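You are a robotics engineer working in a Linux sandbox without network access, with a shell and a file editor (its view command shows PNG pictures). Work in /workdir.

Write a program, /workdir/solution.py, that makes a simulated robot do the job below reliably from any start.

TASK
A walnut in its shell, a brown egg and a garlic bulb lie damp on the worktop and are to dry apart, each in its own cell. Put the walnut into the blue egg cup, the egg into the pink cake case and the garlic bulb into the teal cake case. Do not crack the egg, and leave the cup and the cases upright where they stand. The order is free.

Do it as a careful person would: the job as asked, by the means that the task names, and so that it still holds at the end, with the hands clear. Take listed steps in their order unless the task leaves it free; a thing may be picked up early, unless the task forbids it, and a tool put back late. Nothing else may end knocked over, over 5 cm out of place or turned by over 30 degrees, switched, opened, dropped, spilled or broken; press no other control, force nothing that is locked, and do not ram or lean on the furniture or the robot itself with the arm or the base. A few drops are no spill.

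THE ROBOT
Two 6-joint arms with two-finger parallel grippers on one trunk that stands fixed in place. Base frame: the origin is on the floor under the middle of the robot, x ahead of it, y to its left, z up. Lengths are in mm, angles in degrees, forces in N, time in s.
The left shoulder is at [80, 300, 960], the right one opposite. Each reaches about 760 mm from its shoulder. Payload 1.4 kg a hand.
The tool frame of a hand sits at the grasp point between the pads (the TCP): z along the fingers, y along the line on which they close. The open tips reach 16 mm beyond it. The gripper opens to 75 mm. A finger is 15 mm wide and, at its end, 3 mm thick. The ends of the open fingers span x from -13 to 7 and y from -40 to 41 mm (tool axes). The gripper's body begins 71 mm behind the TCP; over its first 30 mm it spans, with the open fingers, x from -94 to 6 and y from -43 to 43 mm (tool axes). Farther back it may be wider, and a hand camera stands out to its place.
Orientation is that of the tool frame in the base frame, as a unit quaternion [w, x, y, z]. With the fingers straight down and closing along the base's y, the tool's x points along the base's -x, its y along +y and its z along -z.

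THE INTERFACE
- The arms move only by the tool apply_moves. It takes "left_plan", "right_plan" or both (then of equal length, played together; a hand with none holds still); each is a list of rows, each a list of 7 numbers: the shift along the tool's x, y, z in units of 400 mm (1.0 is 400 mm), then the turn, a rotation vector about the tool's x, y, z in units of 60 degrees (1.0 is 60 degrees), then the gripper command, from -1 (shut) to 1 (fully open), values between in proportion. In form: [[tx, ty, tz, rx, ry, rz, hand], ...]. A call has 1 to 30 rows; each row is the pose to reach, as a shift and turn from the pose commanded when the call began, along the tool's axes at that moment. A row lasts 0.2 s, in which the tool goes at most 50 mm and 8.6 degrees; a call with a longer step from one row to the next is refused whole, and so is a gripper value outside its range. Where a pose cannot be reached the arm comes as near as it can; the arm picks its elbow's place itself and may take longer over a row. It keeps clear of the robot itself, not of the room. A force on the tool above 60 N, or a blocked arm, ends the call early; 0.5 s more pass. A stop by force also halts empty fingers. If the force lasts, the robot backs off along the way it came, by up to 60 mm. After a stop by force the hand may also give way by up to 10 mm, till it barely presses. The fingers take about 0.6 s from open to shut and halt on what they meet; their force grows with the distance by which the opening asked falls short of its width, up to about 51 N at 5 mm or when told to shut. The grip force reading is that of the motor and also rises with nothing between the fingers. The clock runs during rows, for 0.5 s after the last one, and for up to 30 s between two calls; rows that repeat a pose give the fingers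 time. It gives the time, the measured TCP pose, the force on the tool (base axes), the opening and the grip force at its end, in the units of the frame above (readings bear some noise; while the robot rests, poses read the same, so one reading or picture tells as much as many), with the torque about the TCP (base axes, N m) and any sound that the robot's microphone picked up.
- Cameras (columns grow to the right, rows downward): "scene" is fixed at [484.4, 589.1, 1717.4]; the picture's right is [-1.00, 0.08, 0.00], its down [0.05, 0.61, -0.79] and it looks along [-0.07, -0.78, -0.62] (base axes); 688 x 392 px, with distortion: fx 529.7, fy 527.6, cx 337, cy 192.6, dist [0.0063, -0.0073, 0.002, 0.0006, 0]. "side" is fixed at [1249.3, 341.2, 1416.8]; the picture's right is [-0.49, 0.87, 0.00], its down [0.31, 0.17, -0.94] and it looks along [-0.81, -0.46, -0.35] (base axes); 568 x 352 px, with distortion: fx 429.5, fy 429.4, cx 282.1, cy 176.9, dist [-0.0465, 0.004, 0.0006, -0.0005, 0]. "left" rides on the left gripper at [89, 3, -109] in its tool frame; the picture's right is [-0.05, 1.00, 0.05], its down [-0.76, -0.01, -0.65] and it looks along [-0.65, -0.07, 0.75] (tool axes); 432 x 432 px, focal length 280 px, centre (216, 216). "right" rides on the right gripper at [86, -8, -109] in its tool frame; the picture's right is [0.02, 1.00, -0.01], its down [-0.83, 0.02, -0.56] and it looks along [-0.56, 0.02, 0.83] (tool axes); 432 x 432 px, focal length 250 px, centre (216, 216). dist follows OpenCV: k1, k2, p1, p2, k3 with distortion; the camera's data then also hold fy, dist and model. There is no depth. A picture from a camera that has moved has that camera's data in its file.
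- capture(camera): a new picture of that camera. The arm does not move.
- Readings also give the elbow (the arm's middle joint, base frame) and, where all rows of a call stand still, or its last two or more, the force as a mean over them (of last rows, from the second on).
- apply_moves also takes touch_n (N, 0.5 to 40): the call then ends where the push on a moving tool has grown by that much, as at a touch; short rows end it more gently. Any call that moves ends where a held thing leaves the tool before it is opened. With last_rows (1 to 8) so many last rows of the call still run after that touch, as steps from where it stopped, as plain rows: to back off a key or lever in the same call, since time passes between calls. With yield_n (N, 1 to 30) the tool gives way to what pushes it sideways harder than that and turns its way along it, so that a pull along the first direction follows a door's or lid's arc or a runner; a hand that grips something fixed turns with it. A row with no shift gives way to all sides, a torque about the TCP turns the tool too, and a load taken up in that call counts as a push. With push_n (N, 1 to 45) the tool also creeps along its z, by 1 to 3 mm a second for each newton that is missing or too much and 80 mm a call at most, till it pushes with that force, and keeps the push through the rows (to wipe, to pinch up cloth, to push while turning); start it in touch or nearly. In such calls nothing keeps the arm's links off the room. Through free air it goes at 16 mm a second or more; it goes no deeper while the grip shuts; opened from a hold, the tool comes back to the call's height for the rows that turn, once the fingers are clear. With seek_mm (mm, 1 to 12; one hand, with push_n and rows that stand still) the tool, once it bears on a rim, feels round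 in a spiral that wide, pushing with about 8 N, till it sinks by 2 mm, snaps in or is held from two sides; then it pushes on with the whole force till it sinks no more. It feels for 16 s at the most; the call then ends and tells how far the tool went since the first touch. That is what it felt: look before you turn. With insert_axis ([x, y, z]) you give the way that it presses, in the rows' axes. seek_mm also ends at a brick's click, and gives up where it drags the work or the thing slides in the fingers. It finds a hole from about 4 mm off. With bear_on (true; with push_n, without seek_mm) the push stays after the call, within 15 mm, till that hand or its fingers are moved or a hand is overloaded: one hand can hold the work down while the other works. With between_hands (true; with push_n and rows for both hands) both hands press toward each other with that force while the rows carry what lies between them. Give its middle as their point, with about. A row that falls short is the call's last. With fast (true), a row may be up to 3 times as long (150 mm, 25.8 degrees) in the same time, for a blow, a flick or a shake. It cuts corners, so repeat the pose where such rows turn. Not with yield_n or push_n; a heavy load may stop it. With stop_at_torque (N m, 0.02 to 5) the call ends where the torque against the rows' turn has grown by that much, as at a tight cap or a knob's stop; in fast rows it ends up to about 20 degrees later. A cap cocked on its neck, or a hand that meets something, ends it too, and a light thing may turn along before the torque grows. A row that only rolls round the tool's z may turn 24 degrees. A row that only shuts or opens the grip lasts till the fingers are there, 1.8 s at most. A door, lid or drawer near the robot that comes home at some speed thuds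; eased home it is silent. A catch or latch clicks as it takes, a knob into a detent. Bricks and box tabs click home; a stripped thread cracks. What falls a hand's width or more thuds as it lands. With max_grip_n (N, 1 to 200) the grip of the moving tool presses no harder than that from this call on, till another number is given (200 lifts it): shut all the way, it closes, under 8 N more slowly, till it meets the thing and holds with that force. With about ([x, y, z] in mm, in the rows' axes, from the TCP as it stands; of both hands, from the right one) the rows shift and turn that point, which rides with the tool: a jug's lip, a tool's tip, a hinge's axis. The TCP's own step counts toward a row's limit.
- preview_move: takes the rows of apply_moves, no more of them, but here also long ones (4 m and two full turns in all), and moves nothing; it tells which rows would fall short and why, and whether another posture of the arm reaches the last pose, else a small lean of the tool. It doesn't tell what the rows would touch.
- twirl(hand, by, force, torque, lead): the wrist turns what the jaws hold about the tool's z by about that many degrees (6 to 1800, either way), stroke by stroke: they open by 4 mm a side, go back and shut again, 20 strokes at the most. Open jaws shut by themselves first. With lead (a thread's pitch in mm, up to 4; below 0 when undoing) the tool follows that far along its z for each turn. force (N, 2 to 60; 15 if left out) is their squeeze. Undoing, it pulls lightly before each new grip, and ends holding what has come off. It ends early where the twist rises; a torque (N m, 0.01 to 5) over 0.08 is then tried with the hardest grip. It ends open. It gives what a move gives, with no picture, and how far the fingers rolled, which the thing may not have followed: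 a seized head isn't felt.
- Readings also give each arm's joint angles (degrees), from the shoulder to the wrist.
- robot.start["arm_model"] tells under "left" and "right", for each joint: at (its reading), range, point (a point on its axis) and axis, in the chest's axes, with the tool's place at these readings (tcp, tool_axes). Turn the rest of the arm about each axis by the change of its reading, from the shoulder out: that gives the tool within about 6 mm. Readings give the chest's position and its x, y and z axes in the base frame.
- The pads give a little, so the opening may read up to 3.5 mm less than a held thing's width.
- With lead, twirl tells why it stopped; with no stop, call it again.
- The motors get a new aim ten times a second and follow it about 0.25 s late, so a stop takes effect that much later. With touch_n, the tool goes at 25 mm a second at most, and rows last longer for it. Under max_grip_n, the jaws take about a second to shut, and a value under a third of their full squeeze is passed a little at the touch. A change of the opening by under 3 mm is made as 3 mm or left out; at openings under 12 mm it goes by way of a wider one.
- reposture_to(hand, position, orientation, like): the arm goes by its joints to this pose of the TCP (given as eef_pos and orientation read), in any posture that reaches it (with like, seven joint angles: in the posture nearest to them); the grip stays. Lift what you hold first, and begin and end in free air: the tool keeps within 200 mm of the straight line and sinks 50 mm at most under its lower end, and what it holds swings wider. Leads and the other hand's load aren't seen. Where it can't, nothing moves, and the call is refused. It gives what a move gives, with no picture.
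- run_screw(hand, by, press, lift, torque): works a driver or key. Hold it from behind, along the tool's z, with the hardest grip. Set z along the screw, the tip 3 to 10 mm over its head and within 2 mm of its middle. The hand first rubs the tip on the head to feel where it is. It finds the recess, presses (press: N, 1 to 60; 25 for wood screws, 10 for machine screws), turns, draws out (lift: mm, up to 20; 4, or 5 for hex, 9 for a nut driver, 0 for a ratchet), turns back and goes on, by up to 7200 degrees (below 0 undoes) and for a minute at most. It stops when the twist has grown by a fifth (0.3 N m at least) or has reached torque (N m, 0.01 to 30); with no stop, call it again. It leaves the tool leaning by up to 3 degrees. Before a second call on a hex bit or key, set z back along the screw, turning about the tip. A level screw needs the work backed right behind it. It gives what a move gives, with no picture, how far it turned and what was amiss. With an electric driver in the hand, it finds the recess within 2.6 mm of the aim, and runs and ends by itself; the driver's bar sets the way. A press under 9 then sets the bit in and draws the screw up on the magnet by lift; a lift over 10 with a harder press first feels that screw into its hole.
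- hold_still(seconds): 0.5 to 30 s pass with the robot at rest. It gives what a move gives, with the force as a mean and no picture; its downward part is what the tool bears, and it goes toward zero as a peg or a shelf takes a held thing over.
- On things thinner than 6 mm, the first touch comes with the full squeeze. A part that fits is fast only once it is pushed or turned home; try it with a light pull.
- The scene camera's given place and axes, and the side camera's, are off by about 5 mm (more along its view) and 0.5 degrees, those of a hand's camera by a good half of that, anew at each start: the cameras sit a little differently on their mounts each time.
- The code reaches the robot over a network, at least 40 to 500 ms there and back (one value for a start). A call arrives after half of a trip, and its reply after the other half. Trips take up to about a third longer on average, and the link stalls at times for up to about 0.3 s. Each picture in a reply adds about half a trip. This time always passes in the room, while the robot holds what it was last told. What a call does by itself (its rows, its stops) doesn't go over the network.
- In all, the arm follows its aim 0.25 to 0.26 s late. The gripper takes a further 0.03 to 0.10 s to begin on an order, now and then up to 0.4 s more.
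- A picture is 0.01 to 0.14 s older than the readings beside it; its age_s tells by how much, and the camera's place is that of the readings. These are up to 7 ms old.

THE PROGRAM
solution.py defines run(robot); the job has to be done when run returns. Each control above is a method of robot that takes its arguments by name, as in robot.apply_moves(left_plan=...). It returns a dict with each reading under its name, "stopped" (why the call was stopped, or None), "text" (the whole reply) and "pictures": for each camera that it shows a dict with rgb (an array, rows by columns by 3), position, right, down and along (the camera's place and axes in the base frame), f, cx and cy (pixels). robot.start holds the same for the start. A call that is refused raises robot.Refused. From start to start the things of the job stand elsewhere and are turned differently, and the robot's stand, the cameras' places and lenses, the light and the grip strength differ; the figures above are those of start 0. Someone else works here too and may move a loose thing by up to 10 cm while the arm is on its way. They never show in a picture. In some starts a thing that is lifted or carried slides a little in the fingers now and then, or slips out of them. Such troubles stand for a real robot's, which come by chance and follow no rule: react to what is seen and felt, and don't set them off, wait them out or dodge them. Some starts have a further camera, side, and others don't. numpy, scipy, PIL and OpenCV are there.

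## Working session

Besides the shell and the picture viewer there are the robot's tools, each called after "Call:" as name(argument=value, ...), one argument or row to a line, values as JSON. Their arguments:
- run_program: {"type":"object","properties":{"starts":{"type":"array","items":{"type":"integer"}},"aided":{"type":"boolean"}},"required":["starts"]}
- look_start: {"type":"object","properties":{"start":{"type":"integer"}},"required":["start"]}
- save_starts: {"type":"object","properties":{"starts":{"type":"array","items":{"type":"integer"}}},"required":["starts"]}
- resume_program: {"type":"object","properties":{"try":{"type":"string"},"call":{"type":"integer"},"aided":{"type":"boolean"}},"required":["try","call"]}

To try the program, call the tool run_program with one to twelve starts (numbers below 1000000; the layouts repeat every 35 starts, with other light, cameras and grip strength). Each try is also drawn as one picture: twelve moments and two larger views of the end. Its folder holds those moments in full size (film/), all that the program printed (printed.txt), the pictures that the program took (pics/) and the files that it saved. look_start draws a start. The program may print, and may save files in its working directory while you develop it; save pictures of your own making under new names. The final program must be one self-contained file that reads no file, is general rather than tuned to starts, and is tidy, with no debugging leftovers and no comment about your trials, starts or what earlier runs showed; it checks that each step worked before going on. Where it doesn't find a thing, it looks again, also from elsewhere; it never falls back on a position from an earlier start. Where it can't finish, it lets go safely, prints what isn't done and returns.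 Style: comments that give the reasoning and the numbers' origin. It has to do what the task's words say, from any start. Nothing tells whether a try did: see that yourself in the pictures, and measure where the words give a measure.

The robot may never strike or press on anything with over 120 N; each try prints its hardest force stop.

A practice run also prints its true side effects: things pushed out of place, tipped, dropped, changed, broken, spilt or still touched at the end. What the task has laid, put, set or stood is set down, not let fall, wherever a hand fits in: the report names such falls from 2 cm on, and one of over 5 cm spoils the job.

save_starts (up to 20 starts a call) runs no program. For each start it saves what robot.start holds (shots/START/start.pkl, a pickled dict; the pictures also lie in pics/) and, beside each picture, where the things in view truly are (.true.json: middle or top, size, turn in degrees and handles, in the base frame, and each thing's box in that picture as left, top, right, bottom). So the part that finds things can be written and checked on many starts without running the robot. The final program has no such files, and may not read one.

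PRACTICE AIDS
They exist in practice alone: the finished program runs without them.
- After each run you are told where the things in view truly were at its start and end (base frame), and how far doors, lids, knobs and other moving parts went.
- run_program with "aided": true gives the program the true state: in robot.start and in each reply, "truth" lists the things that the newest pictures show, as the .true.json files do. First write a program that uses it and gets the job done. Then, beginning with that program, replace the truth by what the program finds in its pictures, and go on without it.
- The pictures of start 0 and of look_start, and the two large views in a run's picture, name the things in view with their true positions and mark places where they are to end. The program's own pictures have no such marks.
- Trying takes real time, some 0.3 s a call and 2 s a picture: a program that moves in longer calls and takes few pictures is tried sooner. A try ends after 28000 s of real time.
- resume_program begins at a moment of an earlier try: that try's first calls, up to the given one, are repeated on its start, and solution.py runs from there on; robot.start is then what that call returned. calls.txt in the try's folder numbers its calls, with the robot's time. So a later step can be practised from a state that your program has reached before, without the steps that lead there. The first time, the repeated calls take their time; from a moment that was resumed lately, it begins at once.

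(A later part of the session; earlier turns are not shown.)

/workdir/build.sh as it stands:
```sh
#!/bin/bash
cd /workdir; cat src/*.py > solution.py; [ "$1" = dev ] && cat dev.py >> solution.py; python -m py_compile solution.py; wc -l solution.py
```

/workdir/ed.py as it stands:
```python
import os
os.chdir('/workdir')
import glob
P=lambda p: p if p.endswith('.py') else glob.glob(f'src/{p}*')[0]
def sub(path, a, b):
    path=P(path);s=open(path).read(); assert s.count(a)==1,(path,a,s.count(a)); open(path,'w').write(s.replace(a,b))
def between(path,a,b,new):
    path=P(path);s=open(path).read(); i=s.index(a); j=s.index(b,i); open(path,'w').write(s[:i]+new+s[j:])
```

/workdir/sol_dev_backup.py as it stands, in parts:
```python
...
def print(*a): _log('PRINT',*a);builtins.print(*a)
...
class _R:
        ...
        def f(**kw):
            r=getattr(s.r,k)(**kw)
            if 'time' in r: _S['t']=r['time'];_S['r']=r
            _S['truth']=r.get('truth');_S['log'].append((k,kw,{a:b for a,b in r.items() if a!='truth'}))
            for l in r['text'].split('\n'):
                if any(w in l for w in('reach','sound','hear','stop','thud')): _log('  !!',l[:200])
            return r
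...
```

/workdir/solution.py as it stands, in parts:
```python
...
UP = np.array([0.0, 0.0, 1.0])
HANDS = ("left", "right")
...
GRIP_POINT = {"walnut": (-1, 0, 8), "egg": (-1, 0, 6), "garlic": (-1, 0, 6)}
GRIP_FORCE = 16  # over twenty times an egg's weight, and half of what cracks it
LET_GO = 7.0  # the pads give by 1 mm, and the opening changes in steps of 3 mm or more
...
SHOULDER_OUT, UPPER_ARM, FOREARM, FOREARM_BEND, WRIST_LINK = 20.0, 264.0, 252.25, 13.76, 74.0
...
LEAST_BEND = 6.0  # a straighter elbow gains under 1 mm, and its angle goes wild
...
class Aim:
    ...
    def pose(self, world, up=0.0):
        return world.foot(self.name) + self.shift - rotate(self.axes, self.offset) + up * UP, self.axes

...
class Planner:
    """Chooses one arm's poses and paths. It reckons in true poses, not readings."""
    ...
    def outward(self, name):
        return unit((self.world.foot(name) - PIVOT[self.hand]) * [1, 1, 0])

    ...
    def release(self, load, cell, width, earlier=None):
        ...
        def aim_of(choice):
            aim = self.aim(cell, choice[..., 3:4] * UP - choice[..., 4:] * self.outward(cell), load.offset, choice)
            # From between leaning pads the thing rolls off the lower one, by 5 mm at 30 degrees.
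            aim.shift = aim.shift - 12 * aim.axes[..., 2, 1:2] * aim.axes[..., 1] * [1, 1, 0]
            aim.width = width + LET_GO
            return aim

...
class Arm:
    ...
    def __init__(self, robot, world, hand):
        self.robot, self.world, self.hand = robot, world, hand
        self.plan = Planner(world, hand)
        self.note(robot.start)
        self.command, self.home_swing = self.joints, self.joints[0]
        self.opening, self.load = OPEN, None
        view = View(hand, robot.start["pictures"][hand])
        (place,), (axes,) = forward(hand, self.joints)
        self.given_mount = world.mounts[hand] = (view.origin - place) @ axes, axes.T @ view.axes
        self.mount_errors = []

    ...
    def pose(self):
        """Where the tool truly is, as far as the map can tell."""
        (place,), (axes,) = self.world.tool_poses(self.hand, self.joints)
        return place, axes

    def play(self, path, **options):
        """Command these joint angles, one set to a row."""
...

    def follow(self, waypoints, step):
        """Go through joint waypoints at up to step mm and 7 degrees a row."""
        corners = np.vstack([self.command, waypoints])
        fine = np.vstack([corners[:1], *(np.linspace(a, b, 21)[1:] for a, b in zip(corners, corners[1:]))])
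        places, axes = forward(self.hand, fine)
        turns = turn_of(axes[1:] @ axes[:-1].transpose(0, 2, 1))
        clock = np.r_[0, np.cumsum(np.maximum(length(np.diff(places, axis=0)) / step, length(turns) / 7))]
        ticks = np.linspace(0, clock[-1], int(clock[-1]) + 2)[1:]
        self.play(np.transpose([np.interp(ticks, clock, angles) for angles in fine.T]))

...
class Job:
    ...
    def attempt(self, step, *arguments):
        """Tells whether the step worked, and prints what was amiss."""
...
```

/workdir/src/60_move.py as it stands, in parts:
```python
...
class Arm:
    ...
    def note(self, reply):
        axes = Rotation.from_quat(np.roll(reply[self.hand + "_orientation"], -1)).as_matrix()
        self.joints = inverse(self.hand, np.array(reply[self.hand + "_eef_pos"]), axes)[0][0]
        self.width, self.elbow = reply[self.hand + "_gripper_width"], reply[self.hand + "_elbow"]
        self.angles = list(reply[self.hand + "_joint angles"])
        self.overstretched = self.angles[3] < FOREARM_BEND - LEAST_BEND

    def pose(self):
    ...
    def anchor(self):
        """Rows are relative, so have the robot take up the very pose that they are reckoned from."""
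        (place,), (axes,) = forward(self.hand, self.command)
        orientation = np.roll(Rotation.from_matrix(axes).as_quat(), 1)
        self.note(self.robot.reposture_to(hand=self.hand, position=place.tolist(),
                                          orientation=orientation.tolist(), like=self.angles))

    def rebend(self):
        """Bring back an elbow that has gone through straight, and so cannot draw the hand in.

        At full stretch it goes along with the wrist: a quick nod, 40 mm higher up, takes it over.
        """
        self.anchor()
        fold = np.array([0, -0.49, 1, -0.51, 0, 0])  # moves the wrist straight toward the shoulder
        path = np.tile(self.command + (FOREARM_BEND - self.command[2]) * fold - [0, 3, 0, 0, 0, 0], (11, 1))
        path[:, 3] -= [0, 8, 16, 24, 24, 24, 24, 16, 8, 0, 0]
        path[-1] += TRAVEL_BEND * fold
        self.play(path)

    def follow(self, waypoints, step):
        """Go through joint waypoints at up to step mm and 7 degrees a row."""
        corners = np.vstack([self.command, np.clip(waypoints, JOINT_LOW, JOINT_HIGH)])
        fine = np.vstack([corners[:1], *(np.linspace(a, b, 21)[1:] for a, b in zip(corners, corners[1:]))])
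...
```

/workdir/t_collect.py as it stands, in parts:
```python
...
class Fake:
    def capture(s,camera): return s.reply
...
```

View /workdir/v/a.png

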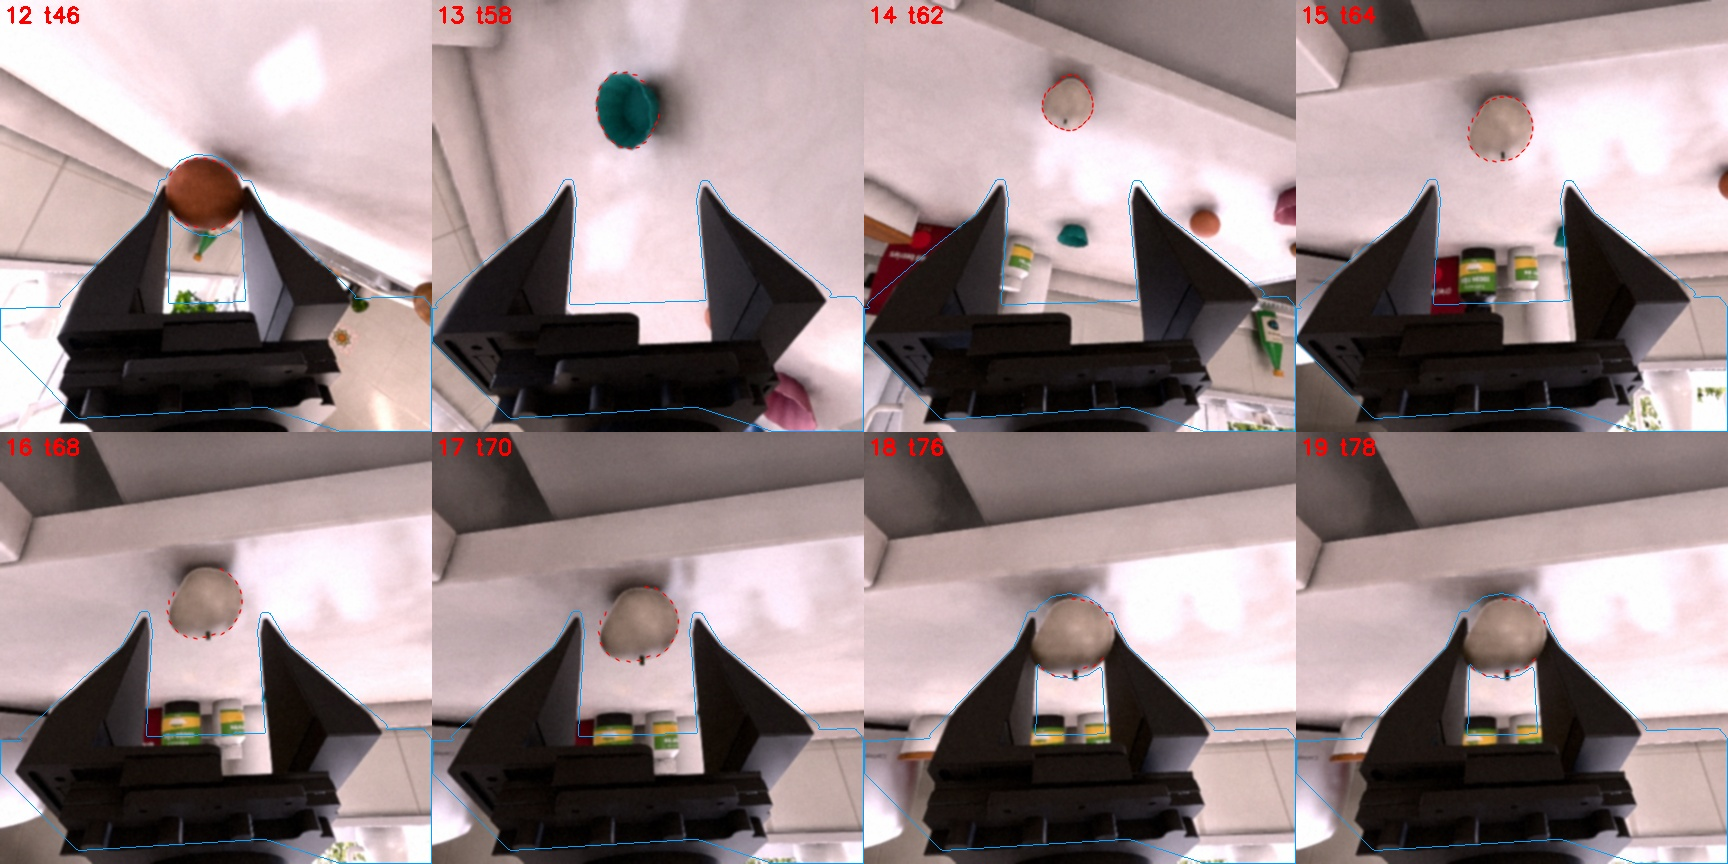

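```bash
cd /workdir && python - <<'E'
from ed import *
sub('10','''GRIP_FORCE = 16''','''# Closing pads squeeze a smooth shell outward, along the hand camera's line of sight.
CREEP = {"walnut": 1.0, "egg": 2.0, "garlic": 0.0}
GRIP_FORCE = 16''')
sub('50','''            aim = self.aim(cell, choice[..., 3:4] * UP - choice[..., 4:] * self.outward(cell), load.offset, choice)
''','''            shift = choice[..., 3:4] * UP - (choice[..., 4:] + CREEP[load.name]) * self.outward(cell)
            aim = self.aim(cell, shift, load.offset, choice)
''')
E
./build.sh; cat >> solution.py <<'E'

def run(robot):
    robot.start['pictures']={h:robot.capture(camera=h)['pictures'][h] for h in HANDS}
    job=Job(robot);a=job.arms[0];a.home_swing=0;a.opening=32
    print(a.angles,a.overstretched)
    for k in range(3):
        print(job.attempt(a.rebend),a.angles,a.pose()[0].round())
        if not a.overstretched: break
    job.attempt(job.park,a);print(a.angles,a.command.round(1),a.joints.round(1))
E
```

```text
1423 solution.py
```

Call:
resume_program(
  try="033_start226",
  call=149,
)

```text
start 226: the program ran to its end; ended at 225 s after 5 calls; force stops 0; side effects: none; picture: runs/039_start226/film.png
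truly, at the start (base frame, mm): walnut middle [796.0, -49.0, 915.0], turned 3.0 degrees; egg cup middle [736.0, 15.0, 924.0], turned 175.0 degrees; egg middle [716.0, -125.0, 921.0], turned -41.0 degrees; silicone cake case middle [538.0, -129.0, 916.0], turned -150.0 degrees; garlic middle [586.0, -316.0, 920.0], turned -136.0 degrees; silicone cake case middle [789.0, -308.0, 916.0], turned 178.0 degrees; dishwasher start button middle [424.0, -383.0, 763.0], slid to -0.0 (shut 0.0, open 2.0); dishwasher program dial middle [411.0, -133.0, 769.0], turned to 0.0 degrees (shut 0.0, open 240.0); checked tea towel middle [450.0, 237.0, 591.0], its own corners [[451.0, 334.0, 345.0], [459.0, 141.0, 337.0], [459.0, 133.0, 521.0], [456.0, 331.0, 519.0]], 4% lying open; right sink cupboard door middle [519.0, 350.0, 492.0], turned to 0.0 degrees (shut 0.0, open 80.0); dishwasher door middle [459.0, -217.0, 459.0], turned to -0.0 degrees (shut 0.0, open 88.0)
truly, at the end (base frame, mm): walnut middle [736.0, 14.0, 935.0], turned -179.0 degrees; egg cup middle [736.0, 15.0, 924.0], turned 175.0 degrees; egg middle [621.0, -202.0, 920.0], turned -73.0 degrees; silicone cake case middle [538.0, -129.0, 916.0], turned -150.0 degrees; garlic middle [586.0, -316.0, 920.0], turned -136.0 degrees; silicone cake case middle [789.0, -308.0, 916.0], turned 178.0 degrees; dishwasher start button middle [424.0, -383.0, 763.0], slid to -0.0 (shut 0.0, open 2.0); dishwasher program dial middle [411.0, -133.0, 769.0], turned to 0.0 degrees (shut 0.0, open 240.0); dishwasher power button middle [418.0, -33.0, 763.0], slid to -0.0 (shut 0.0, open 2.0)
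truly, parts that move: dishwasher start button slides from 0 (shut) to 2 (open) mm: -0 at the start, -0 to -0 on the way, -0 at the end; dishwasher program dial turns from 0 (shut) to 240 (open) degrees: 0 at the start, 0 to 0 on the way, 0 at the end; right sink cupboard door turns from 0 (shut) to 80 (open) degrees: 0 at the start, 0 to 0 on the way, 0 at the end; dishwasher door turns from 0 (shut) to 88 (open) degrees: -0 at the start, -0 to -0 on the way, -0 at the end; dishwasher power button slides from 0 (shut) to 2 (open) mm: -0 at the start, -0 to -0 on the way, -0 at the end
[22.8, 76.1, 0.0, 0.6, 37.1, 84.8, -14.2] True
Setback: the left arm fell short of its aim.
False [22.7, 66.3, 0.0, 13.9, 16.0, 84.9, -14.2] [ 730.   16. 1098.]
Setback: the left elbow has gone through straight.
[3.7, 55.4, 0.0, 1.9, 88.5, 89.5, -1.2] [-3.7 43.5 26.3 76.   0.5  1.1] [-3.7 43.5 26.3 76.   0.5  1.1]
```

```bash
cd /workdir && python - <<'E'
from ed import *
between('60','''        self.anchor()
        fold''','''    def follow''','''        fold = np.array([0, -0.49, 1, -0.51, 0, 0])  # moves the wrist straight toward the shoulder
        path = self.joints + np.outer(FOREARM_BEND - self.joints[2] + np.array([4, 0, 0, 0, 0, 20]), fold)
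        path[:, 1] -= 3
        path[:, 3] = np.array([96, 96, 104, 112, 120, 120]) - path[:, 1:3].sum(1)
        self.command = path[0]
        self.anchor()
        self.play(path[1:])

''')
sub('60','''        self.overstretched = self.angles[3] < FOREARM_BEND - LEAST_BEND
''','''        if abs(self.angles[3] - FOREARM_BEND) > LEAST_BEND:
            self.overstretched = self.angles[3] < FOREARM_BEND
''')
sub('60','''        path[:, 1] -= 3
''','''        path[:, 1] -= max(path[1, 1] - 66, 0)
''')
sub('60','a quick nod, 40 mm higher up, takes it over.','a quick nod, well above the things, takes it over.')
sub('60','''        self.plan = Planner(world, hand)
''','''        self.plan, self.overstretched = Planner(world, hand), False
''')
E
./build.sh; cat >> solution.py <<'E'

def run(robot):
    robot.start['pictures']={h:robot.capture(camera=h)['pictures'][h] for h in HANDS}
    job=Job(robot);a=job.arms[0];a.home_swing=0;a.opening=32
    def t(f,*x):
        try: f(*x);return 'ok'
        except Exception as e: return str(e)[-22:]
    for n in range(10):
        o=[a.angles[3]]
        for k in range(4):
            if not a.overstretched: break
            o+=[t(a.rebend),a.angles[3]]
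        print(o,a.pose()[0].round())
        sw=-22+2*n
        t(a.anchor);t(a.follow,[[sw,60,24,36,0,0]],30)
        t(a.play,np.array([[sw,64,13.76,l-77.76,0,0] for l in (120,120,120,112,104,96)]+[[sw,57,28,11,0,0]]))
E
```

```text
1425 solution.py
```

Call:
resume_program(
  try="033_start226",
  call=149,
)

```text
start 226: the program ran to its end; ended at 288 s after 46 calls; force stops 0; side effects: none; picture: runs/040_start226/film.png
truly, at the start (base frame, mm): walnut middle [796.0, -49.0, 915.0], turned 3.0 degrees; egg cup middle [736.0, 15.0, 924.0], turned 175.0 degrees; egg middle [716.0, -125.0, 921.0], turned -41.0 degrees; silicone cake case middle [538.0, -129.0, 916.0], turned -150.0 degrees; garlic middle [586.0, -316.0, 920.0], turned -136.0 degrees; silicone cake case middle [789.0, -308.0, 916.0], turned 178.0 degrees; dishwasher start button middle [424.0, -383.0, 763.0], slid to -0.0 (shut 0.0, open 2.0); dishwasher program dial middle [411.0, -133.0, 769.0], turned to 0.0 degrees (shut 0.0, open 240.0); checked tea towel middle [450.0, 237.0, 591.0], its own corners [[451.0, 334.0, 345.0], [459.0, 141.0, 337.0], [459.0, 133.0, 521.0], [456.0, 331.0, 519.0]], 4% lying open; right sink cupboard door middle [519.0, 350.0, 492.0], turned to 0.0 degrees (shut 0.0, open 80.0); dishwasher door middle [459.0, -217.0, 459.0], turned to -0.0 degrees (shut 0.0, open 88.0)
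truly, at the end (base frame, mm): walnut middle [736.0, 14.0, 935.0], turned -179.0 degrees; egg cup middle [736.0, 15.0, 924.0], turned 175.0 degrees; egg middle [621.0, -202.0, 920.0], turned -73.0 degrees; silicone cake case middle [538.0, -129.0, 916.0], turned -150.0 degrees; garlic middle [586.0, -316.0, 920.0], turned -136.0 degrees; silicone cake case middle [789.0, -308.0, 916.0], turned 178.0 degrees; dishwasher start button middle [424.0, -383.0, 763.0], slid to -0.0 (shut 0.0, open 2.0); plug middle [1047.0, 229.0, 918.0], turned -86.0 degrees; dishwasher program dial middle [411.0, -133.0, 769.0], turned to 0.0 degrees (shut 0.0, open 240.0); dishwasher power button middle [418.0, -33.0, 763.0], slid to -0.0 (shut 0.0, open 2.0); washing-up liquid middle [1106.0, 514.0, 1008.0], turned -78.0 degrees
truly, parts that move: dishwasher start button slides from 0 (shut) to 2 (open) mm: -0 at the start, -0 to -0 on the way, -0 at the end; dishwasher program dial turns from 0 (shut) to 240 (open) degrees: 0 at the start, 0 to 0 on the way, 0 at the end; right sink cupboard door turns from 0 (shut) to 80 (open) degrees: 0 at the start, 0 to 0 on the way, 0 at the end; dishwasher door turns from 0 (shut) to 88 (open) degrees: -0 at the start, -0 to -0 on the way, -0 at the end; dishwasher power button slides from 0 (shut) to 2 (open) mm: -0 at the start, -0 to -0 on the way, -0 at the end
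[0.6, 'ok', 30.9] [679.  36. 992.]
[1.0, ' gone through straight', 2.1, 'ok', 35.5] [ 671.   53. 1008.]
[29.0] [ 732.   54. 1100.]
[0.6, 'ok', 35.8] [ 688.   94. 1008.]
[27.3] [ 747.   99. 1110.]
[28.8] [ 754.  126. 1099.]
[1.4, 'ok', 36.8] [ 705.  158. 1003.]
[5.2, 'ok', 33.2] [ 712.  188. 1012.]
[0.3, 'ok', 34.3] [ 711.  208. 1025.]
[28.8] [ 772.  225. 1103.]
```

```bash
cd /workdir && python - <<'E'
from ed import *
between('60','''        fold = np.array([0, -0.49''','''        self.command = path[0]''','''        bends, tilts = np.array([(4, 84), (0, 84), (0, 76), (0, 68), (0, 60), (20, 60)]).T
        path = np.tile(self.joints, (len(bends), 1))
        path[:, 1], path[:, 2] = 62 - bends / 2, FOREARM_BEND + bends
        path[:, 3] = 180 - tilts - path[:, 1] - path[:, 2]
''')
E
./build.sh; python - <<'E'
import ast,re
s=open('/workdir/solution.py').read();t=ast.parse(s)
names=set()
for n in ast.walk(t):
    if isinstance(n,(ast.FunctionDef,ast.ClassDef)): names.add(n.name)
    if isinstance(n,ast.Name) and isinstance(n.ctx,ast.Store): names.add(n.id)
    if isinstance(n,ast.Attribute) and isinstance(n.ctx,ast.Store): names.add(n.attr)
    if isinstance(n,ast.alias): names.add(n.asname or n.name)
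print([n for n in names if len(re.findall(r'\b'+n+r'\b',s))<2]);print(max(map(len,s.split('\n'))))
E
head -32 solution.py; grep -n -A16 "def rebend" solution.py; ls src
```

```text
1425 solution.py
[]
118
import copy
from dataclasses import dataclass

import cv2
import numpy as np
from scipy import linalg, ndimage
from scipy.spatial.transform import Rotation

UP = np.array([0.0, 0.0, 1.0])
HANDS = ("left", "right")
CAMERAS = ("scene", "side", *HANDS)

# ------------------------------------------------------------------ things

JOBS = {"walnut": "blue cup", "egg": "pink case", "garlic": "teal case"}
# Nominal sizes; each thing's own scale is fitted from the pictures. The loose
# things are ellipsoids (half length, half width, half height), the cells are
# stacks of circles (radius, height over the worktop).
HALF_AXES = {"egg": (27.0, 20.8, 20.0), "walnut": (17.0, 14.3, 14.1),
             "garlic": (21.2, 21.2, 20.3)}
CASE = ((21.6, 0.5), (31.7, 28.5))
CIRCLES = {"pink case": CASE, "teal case": CASE,
           "blue cup": ((17.8, 0.5), (21.1, 24.0), (22.1, 46.8))}
NAMES = (*CIRCLES, *HALF_AXES)  # the least mistakable first
# Colour against the white worktop, in the plane of log(R/G) and log(G/B),
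# which cancels cast and exposure: hue, its tolerance (degrees), least chroma.
COLOURS = {"walnut": (63, 24, 0.25), "egg": (38, 27, 0.18),
           "blue cup": (-128, 32, 0.22), "pink case": (-22, 30, 0.22),
           "teal case": (180, 25, 0.45)}
# Where a thing's middle goes between the pads: 8 to 10 mm behind the tips, so
# that it hangs well into its cell while the tips are still above the rim.
GRIP_POINT = {"walnut": (-1, 0, 8), "egg": (-1, 0, 6), "garlic": (-1, 0, 6)}
991:    def rebend(self):
992-        """Bring back an elbow that has gone through straight, and so cannot draw the hand in.
993-
994-        At full stretch it goes along with the wrist: a quick nod, well above the things, takes it over.
995-        """
996-        bends, tilts = np.array([(4, 84), (0, 84), (0, 76), (0, 68), (0, 60), (20, 60)]).T
997-        path = np.tile(self.joints, (len(bends), 1))
998-        path[:, 1], path[:, 2] = 62 - bends / 2, FOREARM_BEND + bends
999-        path[:, 3] = 180 - tilts - path[:, 1] - path[:, 2]
1000-        self.command = path[0]
1001-        self.anchor()
1002-        self.play(path[1:])
1003-
1004-    def follow(self, waypoints, step):
1005-        """Go through joint waypoints at up to step mm and 7 degrees a row."""
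1006-        corners = np.vstack([self.command, np.clip(waypoints, JOINT_LOW, JOINT_HIGH)])
1007-        fine = np.vstack([corners[:1], *(np.linspace(a, b, 21)[1:] for a, b in zip(corners, corners[1:]))])
10_things.py
20_arm.py
30_vision.py
35_mount.py
40_map.py
50_plan.py
60_move.py
70_job.py
```

```bash
cd /workdir && cat > src/00_head.py <<'E'
"""Put the walnut into the blue egg cup, the egg into the pink cake case and the garlic into the teal one.

A cell leaves only a few millimetres of room, while a hand may truly be 20 mm
from its reading. So every picture goes into one fit (Map) of the things'
places, the worktop's height and the arms' errors, and every pose is reckoned
anew from that fit. Each thing is gripped softly, carried low, lowered into its
cell and then seen there. After a setback the hand is emptied, everything is
looked at again and the thing is tried anew.
"""

E
./build.sh; cp solution.py old/solution_v1.py
```

```text
1435 solution.py
```

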